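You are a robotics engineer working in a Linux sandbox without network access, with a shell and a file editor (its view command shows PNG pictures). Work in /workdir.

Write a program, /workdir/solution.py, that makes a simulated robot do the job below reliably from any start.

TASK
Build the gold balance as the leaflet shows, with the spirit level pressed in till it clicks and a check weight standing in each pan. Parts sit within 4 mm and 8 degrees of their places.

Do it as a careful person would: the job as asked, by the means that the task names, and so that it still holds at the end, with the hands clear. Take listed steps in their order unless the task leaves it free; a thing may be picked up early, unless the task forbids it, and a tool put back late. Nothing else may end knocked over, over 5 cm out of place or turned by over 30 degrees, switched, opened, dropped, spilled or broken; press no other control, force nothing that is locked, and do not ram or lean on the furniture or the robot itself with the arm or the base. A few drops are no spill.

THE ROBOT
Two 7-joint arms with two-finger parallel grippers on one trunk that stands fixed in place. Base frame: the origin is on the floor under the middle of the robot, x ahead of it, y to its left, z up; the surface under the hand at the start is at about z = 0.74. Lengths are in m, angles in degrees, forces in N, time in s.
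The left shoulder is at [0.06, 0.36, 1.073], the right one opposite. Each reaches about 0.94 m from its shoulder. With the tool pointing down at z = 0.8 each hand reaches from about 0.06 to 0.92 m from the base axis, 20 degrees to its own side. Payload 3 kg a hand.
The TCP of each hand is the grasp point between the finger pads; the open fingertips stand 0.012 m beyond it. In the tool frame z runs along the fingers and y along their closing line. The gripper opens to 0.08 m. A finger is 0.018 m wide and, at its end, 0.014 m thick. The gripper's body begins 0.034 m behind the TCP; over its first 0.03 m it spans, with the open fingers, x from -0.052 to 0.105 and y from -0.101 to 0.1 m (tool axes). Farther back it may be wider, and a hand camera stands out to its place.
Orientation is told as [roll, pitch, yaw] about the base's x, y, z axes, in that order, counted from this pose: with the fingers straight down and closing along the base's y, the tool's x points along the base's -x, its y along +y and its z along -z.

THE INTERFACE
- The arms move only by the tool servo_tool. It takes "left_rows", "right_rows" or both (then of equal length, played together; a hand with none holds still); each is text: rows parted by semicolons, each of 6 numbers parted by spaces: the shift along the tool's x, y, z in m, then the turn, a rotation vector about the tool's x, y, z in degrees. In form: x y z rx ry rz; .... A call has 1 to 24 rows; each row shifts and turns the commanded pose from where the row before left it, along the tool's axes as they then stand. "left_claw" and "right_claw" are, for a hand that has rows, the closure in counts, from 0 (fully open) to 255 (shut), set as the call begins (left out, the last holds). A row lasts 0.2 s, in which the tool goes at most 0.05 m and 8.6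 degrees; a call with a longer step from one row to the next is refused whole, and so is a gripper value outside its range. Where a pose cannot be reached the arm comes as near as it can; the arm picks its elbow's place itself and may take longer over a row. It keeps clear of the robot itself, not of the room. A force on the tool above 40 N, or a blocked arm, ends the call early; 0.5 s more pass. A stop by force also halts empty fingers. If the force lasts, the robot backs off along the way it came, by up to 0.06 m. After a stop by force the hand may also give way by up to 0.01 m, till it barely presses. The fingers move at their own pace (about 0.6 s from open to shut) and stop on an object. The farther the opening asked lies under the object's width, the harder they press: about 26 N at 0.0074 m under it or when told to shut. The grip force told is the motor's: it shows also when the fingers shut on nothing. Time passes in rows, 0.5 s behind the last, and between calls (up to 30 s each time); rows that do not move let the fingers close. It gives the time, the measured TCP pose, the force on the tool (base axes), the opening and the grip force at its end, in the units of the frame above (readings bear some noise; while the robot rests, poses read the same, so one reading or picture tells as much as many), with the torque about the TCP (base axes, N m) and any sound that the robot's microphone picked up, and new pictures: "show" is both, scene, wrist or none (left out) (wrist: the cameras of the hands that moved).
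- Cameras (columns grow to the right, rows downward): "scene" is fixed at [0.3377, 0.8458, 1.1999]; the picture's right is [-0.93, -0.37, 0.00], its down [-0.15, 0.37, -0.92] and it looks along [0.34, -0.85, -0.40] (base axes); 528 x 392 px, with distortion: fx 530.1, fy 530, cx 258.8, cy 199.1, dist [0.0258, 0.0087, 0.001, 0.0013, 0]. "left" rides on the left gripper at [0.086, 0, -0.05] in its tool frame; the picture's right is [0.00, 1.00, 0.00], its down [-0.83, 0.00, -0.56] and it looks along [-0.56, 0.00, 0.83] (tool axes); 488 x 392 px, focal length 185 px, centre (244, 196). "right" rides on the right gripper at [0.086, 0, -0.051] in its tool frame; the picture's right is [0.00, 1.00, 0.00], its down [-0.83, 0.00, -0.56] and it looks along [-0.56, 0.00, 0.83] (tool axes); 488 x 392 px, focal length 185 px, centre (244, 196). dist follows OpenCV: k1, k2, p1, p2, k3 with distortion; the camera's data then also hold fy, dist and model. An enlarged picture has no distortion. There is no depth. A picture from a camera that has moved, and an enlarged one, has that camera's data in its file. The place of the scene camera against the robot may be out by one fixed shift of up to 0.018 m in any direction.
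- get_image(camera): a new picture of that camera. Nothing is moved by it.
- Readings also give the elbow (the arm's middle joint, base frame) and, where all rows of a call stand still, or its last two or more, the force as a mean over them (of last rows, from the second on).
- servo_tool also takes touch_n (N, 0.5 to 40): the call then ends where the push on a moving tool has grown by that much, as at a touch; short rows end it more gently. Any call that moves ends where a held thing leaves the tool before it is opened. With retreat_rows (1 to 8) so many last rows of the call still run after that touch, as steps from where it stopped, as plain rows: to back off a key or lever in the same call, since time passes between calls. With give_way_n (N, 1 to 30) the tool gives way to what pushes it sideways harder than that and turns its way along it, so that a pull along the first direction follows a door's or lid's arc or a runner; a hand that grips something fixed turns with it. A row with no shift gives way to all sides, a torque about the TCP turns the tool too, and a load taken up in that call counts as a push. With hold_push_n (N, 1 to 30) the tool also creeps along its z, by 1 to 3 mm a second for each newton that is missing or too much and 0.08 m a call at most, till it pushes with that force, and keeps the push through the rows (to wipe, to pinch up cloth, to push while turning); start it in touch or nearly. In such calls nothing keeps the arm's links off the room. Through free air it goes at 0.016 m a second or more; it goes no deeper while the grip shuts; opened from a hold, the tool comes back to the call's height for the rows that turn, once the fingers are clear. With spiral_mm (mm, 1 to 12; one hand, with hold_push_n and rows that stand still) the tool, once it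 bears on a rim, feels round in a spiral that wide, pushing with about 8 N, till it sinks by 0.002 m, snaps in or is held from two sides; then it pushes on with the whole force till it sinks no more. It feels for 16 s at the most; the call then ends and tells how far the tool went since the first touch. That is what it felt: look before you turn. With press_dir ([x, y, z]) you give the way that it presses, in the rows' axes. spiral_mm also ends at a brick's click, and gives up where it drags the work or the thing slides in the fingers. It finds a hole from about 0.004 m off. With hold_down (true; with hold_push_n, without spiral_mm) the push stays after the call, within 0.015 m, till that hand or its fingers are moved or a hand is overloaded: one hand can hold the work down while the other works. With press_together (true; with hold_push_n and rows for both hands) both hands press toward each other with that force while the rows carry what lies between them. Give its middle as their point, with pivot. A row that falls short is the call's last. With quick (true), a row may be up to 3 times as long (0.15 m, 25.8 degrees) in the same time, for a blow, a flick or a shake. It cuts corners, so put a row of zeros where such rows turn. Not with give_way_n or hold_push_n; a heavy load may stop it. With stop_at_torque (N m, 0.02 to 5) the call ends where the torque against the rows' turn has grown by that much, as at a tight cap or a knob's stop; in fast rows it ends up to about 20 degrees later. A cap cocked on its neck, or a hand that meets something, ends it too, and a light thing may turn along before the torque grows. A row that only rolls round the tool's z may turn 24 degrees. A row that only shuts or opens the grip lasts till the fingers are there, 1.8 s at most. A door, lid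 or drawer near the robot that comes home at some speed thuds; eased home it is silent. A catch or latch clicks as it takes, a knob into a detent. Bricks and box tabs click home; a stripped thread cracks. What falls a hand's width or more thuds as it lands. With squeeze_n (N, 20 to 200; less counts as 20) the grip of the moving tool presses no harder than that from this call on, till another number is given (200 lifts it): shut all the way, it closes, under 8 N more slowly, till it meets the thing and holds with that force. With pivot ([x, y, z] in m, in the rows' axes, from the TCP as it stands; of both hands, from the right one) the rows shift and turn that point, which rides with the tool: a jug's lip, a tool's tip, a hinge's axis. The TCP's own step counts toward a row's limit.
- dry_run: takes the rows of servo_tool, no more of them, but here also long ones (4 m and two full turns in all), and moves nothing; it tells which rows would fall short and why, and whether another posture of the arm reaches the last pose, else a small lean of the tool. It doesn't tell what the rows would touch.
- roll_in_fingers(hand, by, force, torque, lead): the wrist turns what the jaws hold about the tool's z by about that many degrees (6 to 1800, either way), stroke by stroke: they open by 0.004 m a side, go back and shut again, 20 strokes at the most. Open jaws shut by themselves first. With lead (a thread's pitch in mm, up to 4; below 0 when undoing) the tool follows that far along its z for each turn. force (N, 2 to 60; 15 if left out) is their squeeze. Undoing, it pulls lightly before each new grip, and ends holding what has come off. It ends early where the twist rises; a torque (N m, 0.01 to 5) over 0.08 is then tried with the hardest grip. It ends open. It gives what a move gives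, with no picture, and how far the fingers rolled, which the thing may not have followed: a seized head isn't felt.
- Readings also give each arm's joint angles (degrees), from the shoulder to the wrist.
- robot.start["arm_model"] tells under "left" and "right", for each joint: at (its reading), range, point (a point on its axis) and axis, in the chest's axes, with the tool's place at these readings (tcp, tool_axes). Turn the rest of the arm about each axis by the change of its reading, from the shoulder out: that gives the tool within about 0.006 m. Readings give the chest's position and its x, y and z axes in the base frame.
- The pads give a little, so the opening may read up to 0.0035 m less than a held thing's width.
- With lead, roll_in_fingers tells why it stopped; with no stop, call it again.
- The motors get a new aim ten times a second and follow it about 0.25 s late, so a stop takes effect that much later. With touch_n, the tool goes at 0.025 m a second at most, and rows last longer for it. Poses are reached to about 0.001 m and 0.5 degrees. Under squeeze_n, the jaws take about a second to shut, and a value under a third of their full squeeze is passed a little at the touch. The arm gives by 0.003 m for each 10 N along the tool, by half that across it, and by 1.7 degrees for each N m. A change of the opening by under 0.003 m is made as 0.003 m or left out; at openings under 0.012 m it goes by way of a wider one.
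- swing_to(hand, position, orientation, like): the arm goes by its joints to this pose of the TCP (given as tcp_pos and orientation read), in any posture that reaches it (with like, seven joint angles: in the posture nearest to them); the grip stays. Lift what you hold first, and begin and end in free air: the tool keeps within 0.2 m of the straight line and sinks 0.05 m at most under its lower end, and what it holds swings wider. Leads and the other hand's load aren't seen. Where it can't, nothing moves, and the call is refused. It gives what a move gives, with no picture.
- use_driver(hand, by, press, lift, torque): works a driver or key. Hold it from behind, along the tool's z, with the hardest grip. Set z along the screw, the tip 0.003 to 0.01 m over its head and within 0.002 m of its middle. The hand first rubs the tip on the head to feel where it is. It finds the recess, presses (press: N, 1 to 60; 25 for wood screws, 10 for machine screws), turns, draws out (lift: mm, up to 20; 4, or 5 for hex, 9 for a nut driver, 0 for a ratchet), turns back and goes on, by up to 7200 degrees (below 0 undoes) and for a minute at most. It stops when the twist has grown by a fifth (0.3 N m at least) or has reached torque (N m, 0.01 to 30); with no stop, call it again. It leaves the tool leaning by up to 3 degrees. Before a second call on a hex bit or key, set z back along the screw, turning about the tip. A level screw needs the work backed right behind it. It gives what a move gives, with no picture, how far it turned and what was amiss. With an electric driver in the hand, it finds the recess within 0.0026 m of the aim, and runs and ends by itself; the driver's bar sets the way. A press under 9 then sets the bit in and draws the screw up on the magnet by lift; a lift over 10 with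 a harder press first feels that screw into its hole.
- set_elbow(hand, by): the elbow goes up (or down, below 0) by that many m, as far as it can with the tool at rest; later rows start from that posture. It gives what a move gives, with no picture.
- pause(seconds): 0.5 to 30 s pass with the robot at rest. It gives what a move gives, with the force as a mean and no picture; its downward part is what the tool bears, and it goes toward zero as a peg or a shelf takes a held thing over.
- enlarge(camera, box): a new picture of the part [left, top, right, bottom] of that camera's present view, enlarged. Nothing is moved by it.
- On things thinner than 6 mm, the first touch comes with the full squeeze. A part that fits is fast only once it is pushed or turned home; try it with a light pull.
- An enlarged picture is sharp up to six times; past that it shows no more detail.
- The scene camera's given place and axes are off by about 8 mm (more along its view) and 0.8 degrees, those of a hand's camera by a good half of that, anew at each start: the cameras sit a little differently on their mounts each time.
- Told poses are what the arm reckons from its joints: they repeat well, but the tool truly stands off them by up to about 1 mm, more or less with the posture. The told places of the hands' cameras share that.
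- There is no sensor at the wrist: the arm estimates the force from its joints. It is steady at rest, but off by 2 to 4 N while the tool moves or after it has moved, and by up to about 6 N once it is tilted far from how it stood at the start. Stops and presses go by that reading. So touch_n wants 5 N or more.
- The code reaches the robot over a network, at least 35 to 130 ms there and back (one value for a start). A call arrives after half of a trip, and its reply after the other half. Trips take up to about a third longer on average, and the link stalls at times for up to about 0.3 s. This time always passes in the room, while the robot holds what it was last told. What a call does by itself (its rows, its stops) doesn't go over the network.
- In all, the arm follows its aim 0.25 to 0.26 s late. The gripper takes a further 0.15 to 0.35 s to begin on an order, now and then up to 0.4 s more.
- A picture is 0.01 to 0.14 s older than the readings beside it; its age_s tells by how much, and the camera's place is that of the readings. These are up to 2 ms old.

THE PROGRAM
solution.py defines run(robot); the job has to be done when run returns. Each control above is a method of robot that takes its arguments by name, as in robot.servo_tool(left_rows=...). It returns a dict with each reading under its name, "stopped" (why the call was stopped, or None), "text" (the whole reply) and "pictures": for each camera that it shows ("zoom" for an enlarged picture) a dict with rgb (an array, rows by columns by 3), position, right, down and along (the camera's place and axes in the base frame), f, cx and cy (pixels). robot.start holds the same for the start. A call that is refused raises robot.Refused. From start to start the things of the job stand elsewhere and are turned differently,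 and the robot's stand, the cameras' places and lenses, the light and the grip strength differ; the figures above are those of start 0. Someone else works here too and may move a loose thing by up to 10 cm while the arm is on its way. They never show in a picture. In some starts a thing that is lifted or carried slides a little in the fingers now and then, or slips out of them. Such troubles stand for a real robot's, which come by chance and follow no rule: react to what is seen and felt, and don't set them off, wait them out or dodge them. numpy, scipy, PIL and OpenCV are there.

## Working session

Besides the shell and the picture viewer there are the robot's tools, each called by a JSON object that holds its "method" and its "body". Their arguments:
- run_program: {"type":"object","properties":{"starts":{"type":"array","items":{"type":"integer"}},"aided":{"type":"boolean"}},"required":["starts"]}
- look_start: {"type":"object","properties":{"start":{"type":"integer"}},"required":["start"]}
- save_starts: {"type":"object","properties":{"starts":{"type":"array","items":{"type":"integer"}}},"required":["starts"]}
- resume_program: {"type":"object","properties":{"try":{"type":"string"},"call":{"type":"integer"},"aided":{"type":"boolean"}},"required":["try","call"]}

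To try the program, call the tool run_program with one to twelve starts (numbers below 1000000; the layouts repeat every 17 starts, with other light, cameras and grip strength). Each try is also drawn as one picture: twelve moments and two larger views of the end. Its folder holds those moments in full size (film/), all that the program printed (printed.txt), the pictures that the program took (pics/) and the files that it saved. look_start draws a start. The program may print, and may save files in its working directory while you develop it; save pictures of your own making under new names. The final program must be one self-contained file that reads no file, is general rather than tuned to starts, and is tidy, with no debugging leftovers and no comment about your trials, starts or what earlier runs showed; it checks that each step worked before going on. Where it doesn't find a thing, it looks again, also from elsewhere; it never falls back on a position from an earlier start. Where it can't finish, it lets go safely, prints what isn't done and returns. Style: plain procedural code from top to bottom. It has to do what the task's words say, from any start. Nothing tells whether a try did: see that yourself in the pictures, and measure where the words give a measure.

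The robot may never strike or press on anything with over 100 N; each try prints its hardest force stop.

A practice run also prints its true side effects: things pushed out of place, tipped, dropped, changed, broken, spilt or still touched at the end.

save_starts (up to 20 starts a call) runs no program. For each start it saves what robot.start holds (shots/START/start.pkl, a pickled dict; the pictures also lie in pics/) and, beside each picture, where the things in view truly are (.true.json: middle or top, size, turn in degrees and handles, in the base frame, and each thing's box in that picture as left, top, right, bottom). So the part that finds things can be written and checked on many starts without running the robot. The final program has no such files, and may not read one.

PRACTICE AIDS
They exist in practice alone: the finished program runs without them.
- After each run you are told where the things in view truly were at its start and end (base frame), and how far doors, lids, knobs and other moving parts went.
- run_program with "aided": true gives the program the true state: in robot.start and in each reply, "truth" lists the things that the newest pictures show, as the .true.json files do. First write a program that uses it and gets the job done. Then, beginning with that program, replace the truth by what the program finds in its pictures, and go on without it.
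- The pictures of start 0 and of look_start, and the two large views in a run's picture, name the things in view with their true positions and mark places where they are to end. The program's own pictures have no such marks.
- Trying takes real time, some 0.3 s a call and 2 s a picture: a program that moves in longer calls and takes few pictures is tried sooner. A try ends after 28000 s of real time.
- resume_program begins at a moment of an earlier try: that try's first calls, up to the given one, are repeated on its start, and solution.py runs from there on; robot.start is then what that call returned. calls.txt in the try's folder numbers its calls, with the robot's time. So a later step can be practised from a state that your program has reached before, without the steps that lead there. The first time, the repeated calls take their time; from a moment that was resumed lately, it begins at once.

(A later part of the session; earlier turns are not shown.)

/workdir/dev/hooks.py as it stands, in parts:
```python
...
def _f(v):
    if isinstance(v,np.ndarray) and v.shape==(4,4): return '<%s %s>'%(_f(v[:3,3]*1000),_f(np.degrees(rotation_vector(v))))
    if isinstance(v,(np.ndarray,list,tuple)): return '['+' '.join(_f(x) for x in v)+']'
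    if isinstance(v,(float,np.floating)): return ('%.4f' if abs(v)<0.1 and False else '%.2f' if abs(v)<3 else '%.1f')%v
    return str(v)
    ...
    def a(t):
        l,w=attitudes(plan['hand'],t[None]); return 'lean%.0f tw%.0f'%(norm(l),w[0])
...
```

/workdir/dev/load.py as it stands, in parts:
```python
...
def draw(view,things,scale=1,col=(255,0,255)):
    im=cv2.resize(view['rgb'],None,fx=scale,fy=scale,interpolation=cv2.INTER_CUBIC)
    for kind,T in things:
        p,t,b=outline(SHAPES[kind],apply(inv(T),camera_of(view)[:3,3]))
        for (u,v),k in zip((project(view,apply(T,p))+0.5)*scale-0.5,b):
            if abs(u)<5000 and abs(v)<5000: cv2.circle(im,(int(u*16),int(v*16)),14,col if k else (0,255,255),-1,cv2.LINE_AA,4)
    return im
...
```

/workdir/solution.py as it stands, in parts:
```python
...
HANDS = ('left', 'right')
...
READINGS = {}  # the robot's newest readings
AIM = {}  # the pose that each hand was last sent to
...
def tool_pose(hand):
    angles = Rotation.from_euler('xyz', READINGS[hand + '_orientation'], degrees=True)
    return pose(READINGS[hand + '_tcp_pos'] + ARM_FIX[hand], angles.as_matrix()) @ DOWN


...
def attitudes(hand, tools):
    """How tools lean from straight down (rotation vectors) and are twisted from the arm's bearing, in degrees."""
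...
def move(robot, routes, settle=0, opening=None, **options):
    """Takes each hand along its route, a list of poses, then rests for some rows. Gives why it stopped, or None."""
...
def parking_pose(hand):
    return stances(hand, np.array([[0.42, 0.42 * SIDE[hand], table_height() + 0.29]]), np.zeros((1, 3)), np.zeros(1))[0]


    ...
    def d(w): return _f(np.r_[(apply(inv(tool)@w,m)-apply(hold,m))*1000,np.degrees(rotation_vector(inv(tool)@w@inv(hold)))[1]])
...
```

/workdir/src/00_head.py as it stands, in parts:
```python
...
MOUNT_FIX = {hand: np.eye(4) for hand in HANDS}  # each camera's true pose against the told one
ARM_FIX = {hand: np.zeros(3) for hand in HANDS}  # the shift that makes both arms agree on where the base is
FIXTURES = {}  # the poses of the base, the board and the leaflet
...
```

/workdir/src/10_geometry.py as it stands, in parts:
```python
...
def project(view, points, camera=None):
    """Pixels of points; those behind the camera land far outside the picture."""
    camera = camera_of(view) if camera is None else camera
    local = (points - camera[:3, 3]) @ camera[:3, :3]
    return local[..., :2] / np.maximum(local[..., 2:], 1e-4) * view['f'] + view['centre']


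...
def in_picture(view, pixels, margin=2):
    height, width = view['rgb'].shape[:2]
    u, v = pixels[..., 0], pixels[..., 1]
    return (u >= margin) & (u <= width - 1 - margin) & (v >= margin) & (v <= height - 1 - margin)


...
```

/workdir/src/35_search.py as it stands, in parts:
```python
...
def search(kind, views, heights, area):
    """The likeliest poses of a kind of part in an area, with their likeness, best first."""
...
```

```bash
cd /workdir; cat >> dev/load.py <<'E'

def load_dev(run):
    D=pickle.load(open(f'/workdir/runs/{run}/dev.pkl','rb'))
    MOUNT_FIX.update(D['fix']); ARM_FIX.update(D['arm']); FIXTURES.clear(); FIXTURES.update(D['fixtures'])
    return D
def V(D,n):
    v=dict(D['views'][n]); v['rgb']=cv2.imdecode(v['rgb'],1); return v
E
ls -la runs/011_start14/dev.pkl; cat dev/sheet.py; python - <<'E'
exec(open('/workdir/dev/load.py').read())
D=load_dev('011_start14')
D['views']=D['views'][:140]; pickle.dump(D,open('/workdir/runs/011_start14/dev.pkl','wb'))
print(FIXTURES['leaflet'], [ _f(p) for k,p in D['views'][70]['things'] if k=='leaflet'])
L=[p for k,p in D['views'][70]['things'] if k=='leaflet'][0]
ims=[]
for n in range(62):
    v=V(D,n); px=project(v,np.array([[0.817,-0.205,0.753]]))
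    if in_picture(v,px)[0] and v['f']<400: print(n,px); ims.append(draw(v,[('leaflet',L)]))
cv2.imwrite('/tmp/a.png',np.vstack([np.hstack(ims[:3]),np.hstack(ims[-3:])])[...,::-1])
E
rm -rf runs/011_start14/pics runs/011_start{0,2,5,10,12}
```

```text
-rw-r--r-- 1 agent agent 400218188 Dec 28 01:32 runs/011_start14/dev.pkl
import sys,pickle,cv2,numpy as np
def sheet(ims,cols,out,scale=1.0,labels=None):
    ims=[np.ascontiguousarray(cv2.resize(i,None,fx=scale,fy=scale,interpolation=cv2.INTER_AREA)) if scale!=1 else np.ascontiguousarray(i).copy() for i in ims]
    h=max(i.shape[0] for i in ims);w=max(i.shape[1] for i in ims)
    o=np.zeros((h*((len(ims)+cols-1)//cols),w*cols,3),np.uint8)
    for k,i in enumerate(ims):
        if i.ndim==2: i=np.dstack([i]*3)
        if labels: cv2.putText(i,str(labels[k]),(3,14),0,0.45,(255,0,255),1)
        o[k//cols*h:k//cols*h+i.shape[0],k%cols*w:k%cols*w+i.shape[1]]=i
    cv2.imwrite(out,o[:,:,::-1])
if __name__=='__main__':
    L=pickle.load(open(sys.argv[1],'rb')); a,b,cols=map(int,sys.argv[2:5]); sc=float(sys.argv[5]) if len(sys.argv)>5 else 1
    sheet([l[4]['rgb'][::-1,::-1] for l in L[a:b]],cols,sys.argv[6] if len(sys.argv)>6 else '/tmp/a.png',sc,[f'{a+k} {l[0]}' for k,l in enumerate(L[a:b])])
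[[ 0.47  0.03 -0.88  0.88]
 [-0.01  1.    0.03 -0.17]
 [ 0.88  0.    0.47  0.74]
 [ 0.    0.    0.    1.  ]] ['<[882.0 -174.8 740.9] [-0.99 -62.0 -1.65]>']
17 [[ 46.12 206.92]]
19 [[226.07 206.95]]
21 [[407.23 208.  ]]
41 [[ 13.88 233.98]]
43 [[183.88 234.63]]
45 [[354.54 234.99]]
```

View /tmp/a.png

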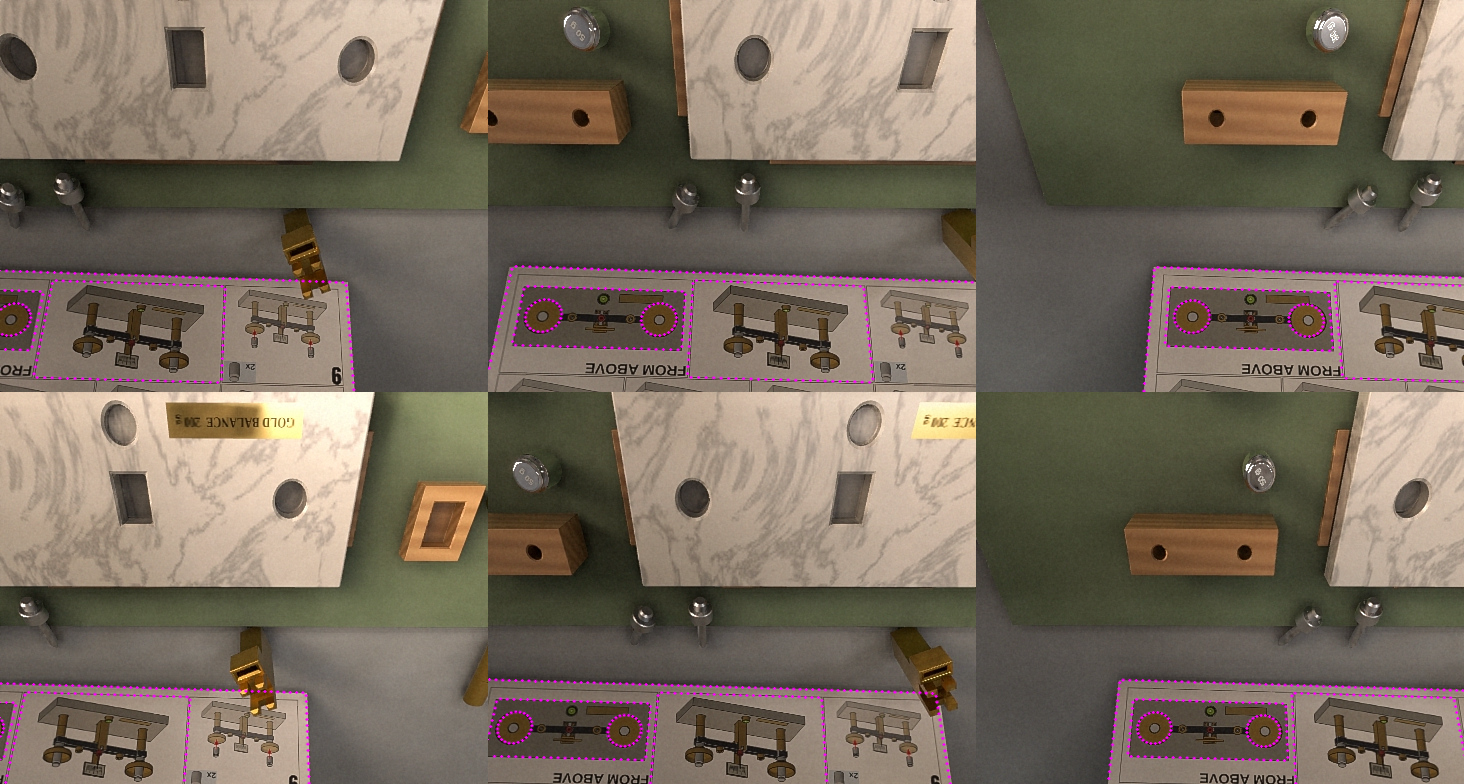

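```bash
cd /workdir; cat dev/build.py; cp solution.py /tmp/sol_011.py; python - <<'E'
exec(open('/workdir/dev/load.py').read())
D=load_dev('011_start15')
T=[v['tool'] for v in D['views'] if v['hand']=='right']
n=len(T); print(n)
T=T[-44:]
src=''.join(open(f).read() for f in sorted(glob.glob('/workdir/src/*.py')))
src=''.join(l for l in src.splitlines(True) if not l.rstrip().endswith('#dev'))
src+='''
TOOLS=np.array(%s)
def run(robot):
    READINGS.update(robot.start)
    for hand in HANDS: AIM[hand]=tool_pose(hand)
    move(robot,{'left':[parking_pose('left')]})
    out=[]
    def show(tag):
        l,w=attitudes('right',tool_pose('right')[None])
        out.append('%%s lean %%s tw %%.0f elbow %%s q %%s t %%.0f %%s'%%(tag,np.round(l[0,:2]),w[0],np.round(np.array(READINGS['right_elbow'])*1000),np.round(READINGS['right_joint angles']),READINGS['t'],READINGS['stopped'] or ''))
    for mode in (0,1):
        for i,t in enumerate(TOOLS):
            t=t.copy(); t[2,3]=max(t[2,3]+0.08,0.97)
            move(robot,{'right':[t]}); show('%%d.%%d'%%(mode,i))
            if mode and abs(READINGS['right_joint angles'][2])>25:
                READINGS.update(robot.set_elbow(hand='right',by=0.3)); show('   up')
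        READINGS.update(robot.set_elbow(hand='right',by=0.3)); show('up'); out.append(READINGS['text'][-400:])
        move(robot,{'right':[parking_pose('right')]}); show('park')
    open('log.txt','w').write('\\n'.join(out))
'''%np.round(T,5).tolist()
open('/workdir/solution.py','w').write(src)
E
```

```text
import glob,sys,re
src=''.join(open(f).read() for f in sorted(glob.glob('/workdir/src/*.py')))
if 'final' in sys.argv:
    src=''.join(l for l in src.splitlines(True) if not l.rstrip().endswith('#dev')).rstrip()+'\n'
else:
    src=src+open('/workdir/dev/hooks.py').read()
open('/workdir/solution.py','w').write(src); compile(src,'solution.py','exec'); print(len(src.splitlines()),'lines')
76
```

{"method": "run_program", "body": {"starts": [14], "aided": true}}

```text
start 14: the program ran to its end; ended at 268 s after 105 calls; force stops 0; side effects: none; picture: runs/012_start14/film.png
truly, at the start (base frame, m): balance pillar middle [0.829, -0.015, 0.783], turned 115.0 degrees; gold balance beam middle [0.553, -0.056, 0.76], turned -15.0 degrees; index plate middle [0.652, 0.102, 0.787], turned -90.0 degrees; red pointer middle [0.653, 0.172, 0.777], turned -90.0 degrees; guide post middle [0.858, 0.191, 0.749], turned -88.0 degrees; trim collar middle [0.565, -0.182, 0.754], turned -150.0 degrees; pan carrier middle [0.819, -0.231, 0.753], turned -114.0 degrees; brass pan middle [0.534, -0.243, 0.761], turned -88.0 degrees; check weight middle [0.716, -0.27, 0.764], turned -140.0 degrees; guide post middle [0.64, 0.046, 0.783], turned 70.0 degrees; trim collar middle [0.628, 0.248, 0.754], turned -162.0 degrees; pan carrier middle [0.815, -0.181, 0.754], turned 75.0 degrees; brass pan middle [0.651, -0.299, 0.761], turned 99.0 degrees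; check weight middle [0.558, -0.134, 0.764], turned -128.0 degrees; spirit level middle [0.73, 0.138, 0.756], turned 147.0 degrees; balance job board middle [0.673, -0.088, 0.763], turned -90.0 degrees
truly, at the end (base frame, m): balance pillar middle [0.829, -0.015, 0.783], turned 115.0 degrees; gold balance beam middle [0.553, -0.056, 0.76], turned -15.0 degrees; index plate middle [0.652, 0.102, 0.787], turned -90.0 degrees; red pointer middle [0.653, 0.172, 0.777], turned -90.0 degrees; guide post middle [0.858, 0.191, 0.749], turned -88.0 degrees; trim collar middle [0.565, -0.182, 0.754], turned -150.0 degrees; pan carrier middle [0.819, -0.231, 0.753], turned -114.0 degrees; brass pan middle [0.534, -0.243, 0.761], turned -88.0 degrees; check weight middle [0.716, -0.27, 0.764], turned -140.0 degrees; guide post middle [0.64, 0.046, 0.783], turned 70.0 degrees; trim collar middle [0.628, 0.248, 0.754], turned -162.0 degrees; pan carrier middle [0.815, -0.181, 0.754], turned 75.0 degrees; brass pan middle [0.651, -0.299, 0.761], turned 99.0 degrees; check weight middle [0.558, -0.134, 0.764], turned -128.0 degrees; spirit level middle [0.73, 0.138, 0.756], turned 147.0 degrees
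```

```bash
cd /workdir; cp /tmp/sol_011.py solution.py; sed 's/\. / /g; s/\.\]/]/g; s/  */ /g' runs/012_start14/log.txt | awk 'NR<=45 && (NR%2==0 || NR>28) || NR>45' | cut -c1-140 | head -95
```

```text
0.1 lean [0 0] tw -61 elbow [ 176 -312 1374] q [ 17 8 8 124 -1 48 61] t 6 
0.3 lean [-0 -0] tw 0 elbow [ 221 -286 1347] q [ 16 19 20 110 -8 52 5] t 10 
0.5 lean [26 16] tw -69 elbow [ 332 -350 1254] q [ 1 42 5 72 23 81 56] t 18 
0.7 lean [0 0] tw -60 elbow [ 182 -286 1367] q [ 24 12 14 120 -3 49 62] t 24 
0.9 lean [-0 -0] tw 60 elbow [ 189 -295 1366] q [ 13 12 25 120 -7 49 -56] t 29 
0.11 lean [ 0 -45] tw -37 elbow [ 253 -214 1292] q [ 36 33 4 94 -66 31 90] t 37 
0.13 lean [ 5 -7] tw 0 elbow [ 307 -253 1257] q [ 14 43 33 75 -26 61 12] t 42 
0.15 lean [-4 10] tw 13 elbow [ 339 -369 1243] q [ -9 45 26 68 -20 82 -3] t 48 
0.17 lean [0 0] tw 60 elbow [ 218 -335 1358] q [-16 18 55 120 -19 51 -47] t 52 
0.19 lean [-0 -0] tw -60 elbow [ 198 -310 1365] q [ -0 14 38 120 -11 49 68] t 57 
0.21 lean [-0 -1] tw 60 elbow [ 225 -344 1354] q [-20 20 60 120 -24 52 -43] t 65 
0.23 lean [-0 -0] tw -60 elbow [ 198 -311 1365] q [ -1 14 39 120 -12 49 68] t 70 
0.25 lean [ 18 -42] tw -1 elbow [ 258 -340 1332] q [ -2 24 20 113 -98 1 87] t 79 
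0.27 lean [ 0 -0] tw 0 elbow [ 299 -360 1295] q [-15 36 50 92 -30 66 17] t 85 
0.28 lean [-0 -0] tw 61 elbow [ 314 -382 1278] q [-21 43 60 91 -39 69 -39] t 87 
0.29 lean [ 2 -5] tw -4 elbow [ 192 -370 1372] q [-39 14 65 128 -19 42 17] t 90 
0.30 lean [ 4 -4] tw 9 elbow [ 337 -260 1214] q [ 8 54 47 67 -39 69 8] t 93 
0.31 lean [ 5 -6] tw 60 elbow [ 332 -283 1236] q [ 2 51 56 72 -44 71 -40] t 96 
0.32 lean [ 5 -6] tw 0 elbow [ 321 -274 1249] q [ 5 47 49 72 -37 68 17] t 98 
0.33 lean [ 5 -7] tw -60 elbow [ 310 -262 1259] q [ 10 44 40 73 -30 65 74] t 100 
0.34 lean [19 -4] tw -67 elbow [ 175 -412 1374] q [-53 10 48 127 16 45 52] t 104 
0.35 lean [ 4 -9] tw -1 elbow [ 284 -363 1311] q [-16 32 46 103 -32 47 21] t 107 
0.36 lean [-0 -0] tw -60 elbow [ 278 -333 1315] q [ -6 30 38 90 -20 66 71] t 110 
0.37 lean [0 0] tw 0 elbow [ 290 -352 1305] q [-14 34 48 90 -26 68 15] t 112 
0.38 lean [ 0 -0] tw 60 elbow [ 304 -375 1289] q [-20 40 59 89 -35 72 -41] t 115 
0.39 lean [ 2 -1] tw 5 elbow [ 150 -360 1387] q [-55 3 64 134 -0 44 -5] t 117 
0.40 lean [ 0 -0] tw -2 elbow [ 302 -360 1293] q [-15 37 50 92 -30 65 19] t 119 
0.41 lean [-0 -0] tw -60 elbow [ 279 -337 1314] q [ -8 30 41 88 -21 69 72] t 122 
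0.42 lean [ 0 -0] tw 0 elbow [ 292 -359 1303] q [-16 35 52 88 -29 71 16] t 124 
0.43 lean [0 0] tw 60 elbow [ 305 -378 1288] q [-21 40 62 87 -36 74 -40] t 126 
up lean [0 0] tw 60 elbow [ 266 -311 1322] q [ 4 27 26 89 -12 67 -53] t 128 
right_ft_force: [0.2, 0.0, -0.4]
right_moment: [-0.1, 0.08, -0.1]
right_grip_width: 0.08
right_gripper_force: 0.0
right_joint angles: [3.7, 26.7, 25.5, 88.8, -12.0, 67.3, -53.1]
right_elbow: [0.266, -0.3111, 1.3221]
right hand out of reach, approached as far as the arm can: row 1
chest position: [-0.0001, 0.0002, 1.0729]
chest axes: [[1.0, 0.0, 0.0001], [0.0, 1.0, -0.0001], [-0.0001, 0.0001, 1.0]]
park lean [-0 -0] tw 0 elbow [ -20 -320 1387] q [-18 -30 9 155 5 55 -4] t 131 
1.0 lean [-0 -0] tw 0 elbow [ 182 -325 1374] q [ -1 9 27 125 -6 48 4] t 133 
 up lean [ 0 -0] tw 0 elbow [ 182 -325 1374] q [ -1 9 27 125 -5 47 3] t 134 
1.1 lean [0 0] tw -60 elbow [ 180 -321 1374] q [ 4 8 22 125 -4 48 63] t 137 
1.2 lean [-0 -0] tw -60 elbow [ 228 -295 1345] q [ 10 20 26 110 -11 52 68] t 138 
 up lean [-0 -0] tw -60 elbow [ 227 -295 1346] q [ 10 20 26 110 -11 52 68] t 139 
1.3 lean [ 0 -0] tw 0 elbow [ 235 -307 1344] q [ 2 21 34 111 -15 52 10] t 141 
 up lean [ 0 -0] tw 0 elbow [ 217 -281 1348] q [ 19 18 16 111 -6 51 4] t 143 
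1.4 lean [-0 -0] tw 60 elbow [ 225 -291 1346] q [ 12 19 24 110 -10 52 -54] t 145 
1.5 lean [26 16] tw -69 elbow [ 331 -344 1255] q [ 3 42 2 73 25 81 55] t 151 
1.6 lean [21 21] tw -81 elbow [ 215 -295 1353] q [ 17 16 12 114 29 63 57] t 154 
1.7 lean [ 0 -0] tw -60 elbow [ 179 -284 1367] q [ 26 11 11 120 -3 48 62] t 156 
1.8 lean [-0 -0] tw 0 elbow [ 182 -288 1367] q [ 21 11 16 121 -4 48 3] t 158 
1.9 lean [ 0 -0] tw 61 elbow [ 186 -293 1367] q [ 15 12 22 121 -6 48 -56] t 161 
1.10 lean [-25 -25] tw 97 elbow [ 179 -265 1362] q [ 27 14 21 120 -48 60 -58] t 164 
1.11 lean [ 0 -45] tw -37 elbow [ 250 -211 1293] q [ 38 33 2 95 -65 30 90] t 169 
1.12 lean [ 5 -6] tw -59 elbow [ 293 -236 1266] q [ 21 40 22 76 -16 58 68] t 171 
1.13 lean [ 5 -6] tw 0 elbow [ 303 -248 1260] q [ 16 42 30 76 -23 60 11] t 174 
 up lean [ 5 -7] tw -0 elbow [ 291 -234 1267] q [ 22 40 20 76 -15 59 8] t 175 
1.14 lean [ 5 -7] tw 60 elbow [ 302 -249 1262] q [ 16 42 30 76 -23 59 -49] t 177 
 up lean [ 5 -7] tw 60 elbow [ 292 -236 1266] q [ 22 40 21 76 -16 58 -52] t 178 
1.15 lean [-4 10] tw 13 elbow [ 331 -328 1252] q [ 6 42 3 70 -4 79 -11] t 182 
1.16 lean [15 -0] tw 54 elbow [ 173 -308 1375] q [ 6 8 28 128 14 36 -67] t 185 
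 up lean [15 -0] tw 54 elbow [ 173 -308 1375] q [ 6 8 28 128 14 36 -67] t 186 
1.17 lean [0 1] tw 60 elbow [ 190 -296 1366] q [ 12 12 25 120 -6 50 -56] t 187 
 up lean [0 1] tw 60 elbow [ 190 -296 1366] q [ 12 12 25 120 -6 50 -56] t 188 
1.18 lean [0 0] tw -0 elbow [ 186 -291 1366] q [ 18 12 19 120 -5 49 3] t 190 
1.19 lean [0 0] tw -60 elbow [ 182 -286 1367] q [ 23 12 14 120 -3 49 62] t 193 
1.20 lean [-39 1] tw 52 elbow [ 247 -220 1301] q [ 30 32 22 91 -34 94 -30] t 198 
1.21 lean [-0 0] tw 60 elbow [ 191 -299 1366] q [ 9 12 28 120 -8 49 -54] t 200 
 up lean [-0 0] tw 59 elbow [ 191 -299 1366] q [ 9 12 28 120 -8 49 -54] t 201 
1.22 lean [ 0 -0] tw -0 elbow [ 187 -294 1367] q [ 15 12 22 120 -6 49 4] t 203 
1.23 lean [0 0] tw -60 elbow [ 183 -289 1367] q [ 21 12 16 120 -4 49 63] t 205 
1.24 lean [-35 0] tw 52 elbow [ 244 -234 1312] q [ 26 29 24 94 -33 89 -30] t 210 
1.25 lean [ 17 -41] tw -2 elbow [ 236 -276 1335] q [ 34 22 -20 118 -64 -12 64] t 214 
1.26 lean [-0 0] tw -60 elbow [ 276 -311 1313] q [ 4 29 25 92 -14 62 68] t 218 
 up lean [-0 0] tw -60 elbow [ 261 -281 1318] q [19 27 7 92 -4 61 62] t 219 
1.27 lean [-0 0] tw 0 elbow [ 268 -295 1316] q [12 28 15 92 -8 62 5] t 222 
1.28 lean [-0 0] tw 60 elbow [ 276 -310 1313] q [ 4 29 24 92 -13 62 -53] t 224 
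1.29 lean [ 2 -5] tw -4 elbow [ 169 -321 1378] q [ 7 6 19 128 -4 40 7] t 226 
1.30 lean [ 3 -3] tw 8 elbow [ 308 -220 1233] q [ 24 47 20 67 -16 64 -1] t 229 
1.31 lean [ 5 -6] tw 60 elbow [ 300 -245 1263] q [ 17 41 29 72 -21 64 -50] t 231 
 up lean [ 5 -6] tw 60 elbow [ 290 -234 1268] q [ 22 40 21 72 -15 63 -53] t 232 
1.32 lean [ 5 -6] tw -0 elbow [ 279 -221 1271] q [29 38 11 72 -8 63 4] t 234 
1.33 lean [ 5 -6] tw -60 elbow [ 268 -207 1273] q [36 38 2 73 -1 62 61] t 237 
1.34 lean [19 -4] tw -68 elbow [ 180 -365 1377] q [ 6 7 -12 126 28 48 44] t 240 
1.35 lean [ 3 -9] tw -2 elbow [ 245 -276 1329] q [ 24 24 0 104 -1 43 2] t 243 
1.36 lean [ 0 -0] tw -60 elbow [ 245 -262 1323] q [31 25 -8 90 4 64 58] t 246 
1.37 lean [-0 0] tw 0 elbow [ 253 -275 1323] q [24 26 1 90 -0 65 0] t 248 
1.38 lean [-0 0] tw 60 elbow [ 258 -288 1322] q [ 16 26 10 90 -5 65 -58] t 251 
1.39 lean [ 2 -0] tw 5 elbow [ 148 -346 1387] q [ 10 1 -1 133 3 45 -8] t 253 
1.40 lean [ 0 -0] tw -2 elbow [ 263 -279 1316] q [20 27 5 92 -3 61 3] t 256 
1.41 lean [-0 0] tw -60 elbow [ 249 -270 1324] q [27 25 -3 88 1 67 59] t 259 
1.42 lean [-0 0] tw 0 elbow [ 254 -282 1324] q [20 25 6 88 -3 67 1] t 261 
1.43 lean [0 0] tw 60 elbow [ 257 -291 1324] q [ 15 25 12 88 -5 67 -57] t 264 
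```

```bash
cd /workdir; cat dev/t11.py; cat dev/t14.py; python - <<'E'
exec(open('/workdir/dev/load.py').read())
D=load_dev('011_start16')
n=len(D['views'])
ims=[draw(V(D,k),[(kk,p) for kk,p in D['views'][k]['things'] if kk in('carrier','leaflet')]) for k in range(n-3,n)]
cv2.imwrite('/tmp/a.png',np.hstack(ims)[...,::-1])
for k,p in D['views'][-1]['things']: print(k,_f(p), p[:3,2])
E
```

```text
exec(open('/workdir/dev/load.py').read())
class Fake:
    Refused=ValueError
    def dry_run(self,**k): return dict(text='ok')
R=Fake()
def note(tag,t,part,plan):
    dev_plan(part,plan); DEV['log'][-1]=f'{tag:14s} {time.time()-t:.1f}s '+DEV['log'][-1]
    if plan: plan['part']['pose']=tidied(plan['part']['kind'],plan['goal'])
for s in (map(int,sys.argv[1:]) if len(sys.argv)>1 else STARTS):
    FIXTURES.clear(); SEATED.clear(); DEV['log'].clear()
    F,Lo=pickle.load(open(f'/workdir/dev/cache_{s}.pkl','rb')); FIXTURES.update(F); LOOSE[:]=Lo
    for h in HANDS: AIM[h]=parking_pose(h)
    H=height_map(FIXTURES.items())
    for p in list(LOOSE):
        c=apply(p['pose'],SHAPES[p['kind']]['middle'])
        if min(norm(c-t['centre']) for t in truth(s) if NAMES.get(t['name'])==p['kind'])>0.02: LOOSE[:]=[q for q in LOOSE if q is not p]; continue
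        if p['kind']=='pillar' and c[2]>0.8: p['pose']=in_holders('pillar')[0]
        elif p['kind'] not in ('plate','pointer') and (abs(p['pose'][2,2])>0.95 or (p['kind']!='carrier' and abs(p['pose'][2,2])<0.3)): p['pose']=set_down(p['kind'],squared_up(p['kind'],p['pose'])[None],H)[0]
        p['pose']=tidied(p['kind'],p['pose'])
    t0=time.time()
    for p in list(LOOSE):
        t=time.time()
        if gets_hemmed_in(p): note('early '+p['kind'],t,p,next_move(R,p,seat_of(p['kind']),False,[(FIXTURES['base'][:3,3],0.14)]))
    for name in SEATS:
        kind=SEATS[name][0]; done=None
        for i in range(5):
            parts=sorted([p for p in LOOSE if p['kind']==kind],key=lambda p:norm(p['pose'][:3,3]-seat_pose(name)[:3,3]))
            if not parts: break
            t=time.time(); plan=None
            for part in parts: plan=plan or next_move(R,part,name)
            plan=plan or room_making_move(R,parts[0],name)
            note(name,t,parts[0],plan)
            if plan is None: break
            if plan['onto']:
                if plan['cost']<6 and i==0: DEV['log'].pop()
                done=plan['part']; break
        done=done or (parts[0] if parts else dict(kind=kind)); done['pose']=seat_pose(name); settled(done,name)
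    print('== start',s,round(time.time()-t0)); print('\n'.join(DEV['log']),flush=True)
exec(open('/workdir/dev/load.py').read())
s=int(sys.argv[1]); kind=sys.argv[2]; idx=int(sys.argv[3])
F,Lo=pickle.load(open(f'/workdir/dev/cache_{s}.pkl','rb')); FIXTURES.update(F); LOOSE[:]=Lo
part=[p for p in LOOSE if p['kind']==kind][idx]; where=tidied(kind,part['pose']); print(_f(where), where[:3,2], _f(FIXTURES['leaflet']))
maps=obstacle_maps(FIXTURES.items()); own=widened(height_map([(kind,where)]),8)
for closing,*sizes in GRIPS[kind]:
  width,low,high=(np.array(x)*MM for x in sizes)
  g=grips_of(kind,where,closing,width,low,high)
  for hand in HANDS:
    gg=g[np.isfinite(strain(hand,where@g))]
    if not len(gg): continue
    f=fouling(kind,gg,width); gg[:,:3,3]-=gg[:,:3,2]*f[:,None]
    T=where@gg; lf=sunk_by(T,np.r_[finger_skin(width),finger_skin(opening_for(width))],maps[2])+1.5*MM; lb=sunk_by(T,SHAPES['hand']['skin'],np.maximum(maps[6],own))+3*MM
    lift=np.maximum(lf,lb); g2=drawn_back(gg,where,lift); pu=purchase(g2,low,high)[0]
    le,tw=attitudes(hand,where@g2); print(closing,width,hand,len(gg),(pu>3.5*MM).sum())
    for i in np.argsort(np.maximum(lift,0)+f)[:6]:
        print('  foul %.1f lift f %.1f b %.1f purch %.1f lean %.0f tw %.0f strain %.1f'%(f[i]*1000,lf[i]*1000,lb[i]*1000,pu[i]*1000,norm(le[i]),tw[i],strain(hand,(where@g2)[i][None])[0]))
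base <[778.1 63.1 772.9] [-0.00 0.00 0.17]> [0. 0. 1.]
board <[778.0 63.1 772.9] [-0.01 0.00 0.08]> [0. 0. 1.]
leaflet <[981.9 -53.5 740.8] [9.0 -61.5 15.0]> [-0.85 -0.25  0.47]
pan <[598.8 106.5 749.1] [-0.00 0.17 2.86]> [0. 0. 1.]
pan <[677.8 -268.1 748.8] [-0.05 0.01 162.1]> [-0.  0.  1.]
carrier <[879.3 -175.6 742.5] [-51.2 67.9 60.9]> [0.27 0.95 0.17]
weight <[632.8 137.7 748.6] [0.85 0.31 -139.3]> [-0.01 -0.01  1.  ]
weight <[579.3 43.2 749.0] [-2.18 0.59 149.5]> [-0.03  0.01  1.  ]
level <[745.0 63.4 767.6] [-0.18 -0.18 -1.81]> [-0.  0.  1.]
pillar <[777.8 63.2 757.9] [-0.18 0.22 0.51]> [0. 0. 1.]
post <[777.9 155.1 759.1] [-0.13 0.12 4.1]> [0. 0. 1.]
post <[778.1 -29.0 759.0] [-0.21 0.10 -4.4]> [0. 0. 1.]
plate <[796.4 63.3 819.7] [0.11 0.22 0.86]> [ 0. -0.  1.]
beam <[778.4 63.2 826.4] [-0.16 1.27 -0.29]> [0.02 0.   1.  ]
collar <[779.5 109.4 840.7] [-0.69 2.04 -7.4]> [0.04 0.01 1.  ]
collar <[778.2 17.5 840.9] [0.07 -0.07 -0.34]> [-0. -0.  1.]
pointer <[778.3 63.6 833.3] [-0.33 0.31 4.3]> [0.01 0.01 1.  ]
carrier <[778.3 155.0 806.2] [-0.84 0.45 -10.9]> [0.01 0.01 1.  ]
```

View /tmp/a.png

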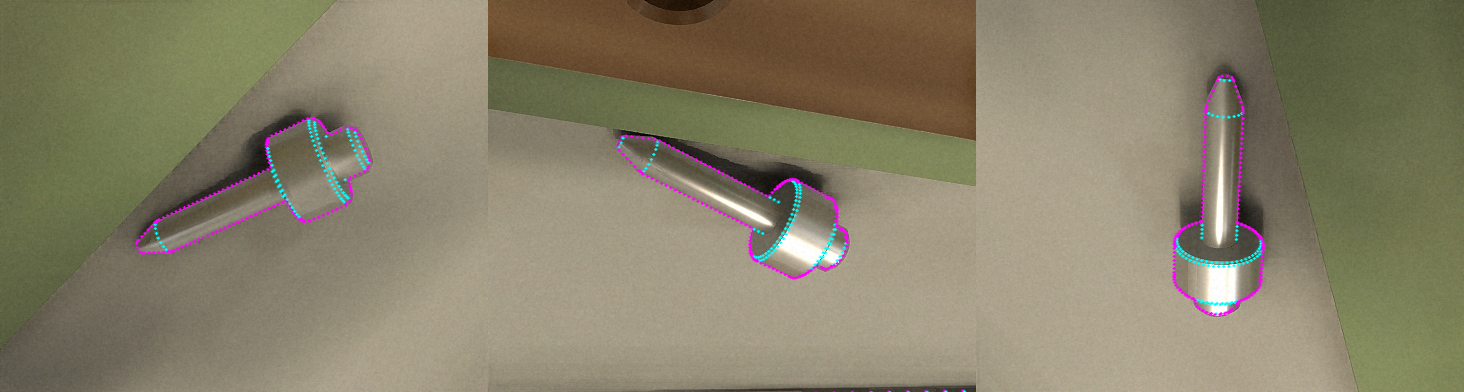

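```bash
cd /workdir; sed -n '/^STEP left carrier/,/^STEP right carrier/p' runs/011_start16/log.txt | cut -c1-220 | head -12; grep -n "carrier" runs/011_start16/log.txt | head -4 | cut -c1-250;  for s in 3 6 7 15 16 1; do grep -h "hand out of reach\|blocked\|stopped by force\|overload" runs/011_start$s/log.txt | cut -c1-200 | head -5; done
```

```text
STEP left carrier 794.5
plan carrier right STOP [618 -52 752] t80 14.9 w10 grip [-19 2 39] lean23 tw-30 -> lean14 tw-33 
pregrasp@131 carrier 0.69 [-0.09 0.15 0.10]
grasped 0.00 10.0 [0.46 -0.62 0.56]
located@132 right carrier carrier 0.64 [886.1 -151.9 746.8] err[0.12 1.13 -0.20] tilt 80/80
plan carrier right STOP [618 -52 752] t80 6.6 w10 grip [-17 1 39] lean11 tw-8 -> lean11 tw-32 
pregrasp@135 carrier 0.77 [-0.32 -0.18 -0.09]
grasped 8.9 10.0 [-0.07 -0.27 0.50]
inhand@136 0.45 [-0.42 -0.17 -0.34 0.00] slid 0.52 [0.32 -0.08 -2.32 0.00] prior err[-0.35 1.12 -0.67] tilt 80/84 fit err[0.03 0.88 -0.34] tilt 80/84
  call {'touch_n': 6} | row 3 (right hand): touch
lowered [0.11 1.21 0.03] [-1.10 0.70 0.00]
located@137 right carrier carrier 0.65 [618.4 -27.2 755.7] err[0.38 -0.17 -0.27] tilt 80/80
5:located@41 right carrier carrier 0.65 [773.3 -178.0 755.9] err[0.34 1.01 -0.08] tilt 80/80
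6:located@44 right carrier carrier 0.62 [883.8 -155.4 747.2] err[-0.18 0.60 0.22] tilt 79/79
113:STEP left carrier 794.5
114:plan carrier right STOP [618 -52 752] t80 14.9 w10 grip [-19 2 39] lean23 tw-30 -> lean14 tw-33 
  call {} | the right forearm leant on something, up to 59 N / hardest press of base, trunk or arm so far: 45 N / row 15 (right hand): the arm was blocked (forearm on something outside)
  call {} | the right forearm leant on something, up to 166 N / hardest press of base, trunk or arm so far: 163 N / row 3 (right hand): the arm was blocked (forearm on something outside)
  call {} | the right forearm leant on something, up to 124 N / hardest press of base, trunk or arm so far: 163 N / row 3 (right hand): the arm was blocked (forearm on something outside)
  call {} | the right forearm leant on something, up to 57 N / hardest press of base, trunk or arm so far: 163 N / row 14 (right hand): the arm was blocked (forearm on something outside)
  call {} | left hand out of reach, approached as far as the arm can: row 6 (row 6: joint 6, 7 at its end (1 is at the shoulder); short by 0.003 m and 6.0 degrees)
  call {'touch_n': 8} | left hand out of reach, approached as far as the arm can: row 1 (row 1: joint 6, 7 at its end (1 is at the shoulder); short by 0.023 m and 2.0 degrees)
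  call {'touch_n': 6} | left hand out of reach, approached as far as the arm can: row 1 (row 1: joint 6, 7 at its end (1 is at the shoulder); short by 0.022 m and 2.0 degrees)
```

```bash
cd /workdir; python - <<'E'
import re,glob,numpy as np
for f in sorted(glob.glob('runs/011_start*/log.txt')):
    kind=None; L=open(f).read().split('\n')
    for i,l in enumerate(L):
        if l.startswith('plan'): kind=l.split()[1]
        if l.startswith('inhand'):
            m=re.search(r'prior err\[(.*?)\] tilt (\d+)/(\d+)',l)
            if not m: print(f,kind,l[:150]); continue
            e=np.array(m[1].split(),float); q=float(l.split()[1]); b=float(re.search(r'slid (\S+)',l)[1])
            if np.hypot(*e[:2])>1.8 or abs(e[2])>2.3 or abs(int(m[2])-int(m[3]))>3 or q<0.5 or b>q+0.1: print(f[5:16],kind,l[:200])
E
grep -B6 -A4 SPIRAL runs/011_start{3,6}/log.txt | cut -d/ -f3- | cut -c9-210 | grep -v "hand): touch"
```

```text
011_start14 level inhand@638 0.68 [0.32 -0.50 -0.34 0.43] slid 0.84 [3.5 -0.38 -2.81 -0.87] prior err[2.84 1.02 -1.06] tilt 0/2 fit err[2.74 0.43 -0.72] tilt 0/2
011_start15 carrier inhand@146 0.42 [0.01 0.02 0.15 1.37] slid 0.48 [-1.32 -0.20 0.69 2.47] prior err[-0.32 0.29 0.00] tilt 80/80 fit err[-0.34 0.32 -0.14] tilt 81/80
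011_start16 carrier inhand@136 0.45 [-0.42 -0.17 -0.34 0.00] slid 0.52 [0.32 -0.08 -2.32 0.00] prior err[-0.35 1.12 -0.67] tilt 80/84 fit err[0.03 0.88 -0.34] tilt 80/84
011_start3/ pillar inhand@92 0.84 [-0.06 0.09 -0.06 -0.07] slid 0.85 [-0.13 0.07 0.01 0.02] prior err[1.05 -1.47 -1.12] tilt 0/1 fit err[1.14 -1.50 -1.05] tilt 1/1
011_start6/ level inhand@89 0.63 [-0.15 0.13 -0.23 0.02] slid 0.79 [1.23 0.34 -1.32 -7.9] prior err[1.02 0.16 -0.42] tilt 90/84 fit err[0.82 0.17 -0.19] tilt 90/84
011_start6/ level inhand@94 0.72 [-0.19 0.22 0.03 0.04] slid 0.86 [-4.1 0.78 2.51 -1.96] prior err[1.05 0.32 -0.12] tilt 0/2 fit err[0.83 0.23 -0.29] tilt 0/2
011_start6/ beam inhand@155 0.61 [0.07 -0.52 0.44 0.18] slid 0.70 [-0.32 -0.48 1.78 -2.33] prior err[0.90 1.45 4.5] tilt 0/5 fit err[0.38 1.56 4.1] tilt 0/5
011_start6/ carrier inhand@180 0.45 [-0.88 -0.22 -0.61 0.00] slid 0.44 [-1.18 -0.19 -0.51 0.00] prior err[0.10 0.11 -1.92] tilt 80/84 fit err[1.04 -0.20 -1.44] tilt 80/84
011_start6/ carrier inhand@190 0.38 [-0.78 -0.30 -0.48 0.00] slid 0.36 [-2.51 -0.20 0.70 0.00] prior err[-0.30 0.33 -1.25] tilt 80/84 fit err[0.51 -0.03 -0.90] tilt 80/84
011_start6/ carrier inhand@195 0.72 [0.09 -0.05 0.49 -0.83] slid 0.80 [0.63 -0.05 0.01 -8.0] prior err[-1.77 0.13 -0.50] tilt 0/5 fit err[-1.49 0.19 -0.91] tilt 1/5
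011_start7/ carrier inhand@84 0.54 [0.60 0.09 0.35 -0.00] slid 0.55 [-1.51 -0.01 2.55 0.00] prior err[2.41 0.85 0.22] tilt 80/82 fit err[1.80 0.99 -0.09] tilt 80/82
011_start7/ plate inhand@126 0.79 [0.06 -0.43 -0.02 0.07] slid 0.87 [0.51 -0.41 -4.1 2.00] prior err[1.25 -1.25 -5.2] tilt 0/2 fit err[0.82 -1.18 -5.2] tilt 0/2
011_start7/ plate inhand@131 0.78 [-0.05 -0.47 -0.06 -0.10] slid 0.86 [-0.03 -0.46 -5.2 -0.27] prior err[0.09 -0.28 -5.5] tilt 0/0 fit err[-0.38 -0.34 -5.4] tilt 0/0
011_start7/ beam inhand@141 0.61 [0.13 0.23 -0.50 0.36] slid 0.73 [1.89 0.22 -4.8 2.78] prior err[1.31 0.36 0.48] tilt 0/0 fit err[1.08 0.36 1.00] tilt 0/0
grasped 35.9 35.8 [0.33 -0.94 0.53]
inhand@92 0.84 [-0.06 0.09 -0.06 -0.07] slid 0.85 [-0.13 0.07 0.01 0.02] prior err[1.05 -1.47 -1.12] tilt 0/1 fit err[1.14 -1.50 -1.05] tilt 1/1
parent base 0.66 [-0.32 -0.65 -0.04]
lowered [-0.50 -0.19 11.8] [2.30 2.60 0.40]
  call {'hold_push_n': 9, 'spiral_mm': 4} | the left tool went since the first touch: [-0.0015, 0.0004, 0.0005] / row 2 (left hand): it sank and bears again, or is held from two sides
SPIRAL [-1.70 0.01 -0.81] [1.30 2.50 0.20]
located@93 left pillar pillar 0.78 [684.7 -37.8 799.4] err[0.71 0.22 -1.64] tilt 0/0
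off seat pillar [-0.20 -0.45 -1.53] 0.13
STEP left post 526.9
plan post left final 0.18 w18 grip [0 0 36] lean0 tw6 -> lean0 tw-19 

grasped 14.7 16.0 [-0.44 -0.51 0.08]
inhand@99 0.79 [1.03 -0.33 0.44 -0.20] slid 0.79 [1.49 -0.36 0.13 -0.76] prior err[0.16 0.44 0.79] tilt 0/1 fit err[-0.92 0.53 0.34] tilt 0/1
parent base 0.73 [-0.01 0.24 0.00]
lowered [-0.17 -0.18 3.0] [-0.60 -0.10 1.50]
  call {'hold_push_n': 9, 'spiral_mm': 4} | the left tool went since the first touch: [-0.0011, 0.0002, -0.0023] / row 2 (left hand): it sank and bears again, or is held from two sides
SPIRAL [-1.27 0.02 0.63] [-1.40 -2.20 3.5]
located@100 left level level 0.95 [644.5 12.0 775.6] err[0.48 -0.05 -0.38] tilt 0/0
off seat spirit level [-0.34 -0.08 0.41] 0.27
located@103 left level level 0.92 [644.2 12.1 774.3] err[0.21 0.06 -0.71] tilt 1/0
```

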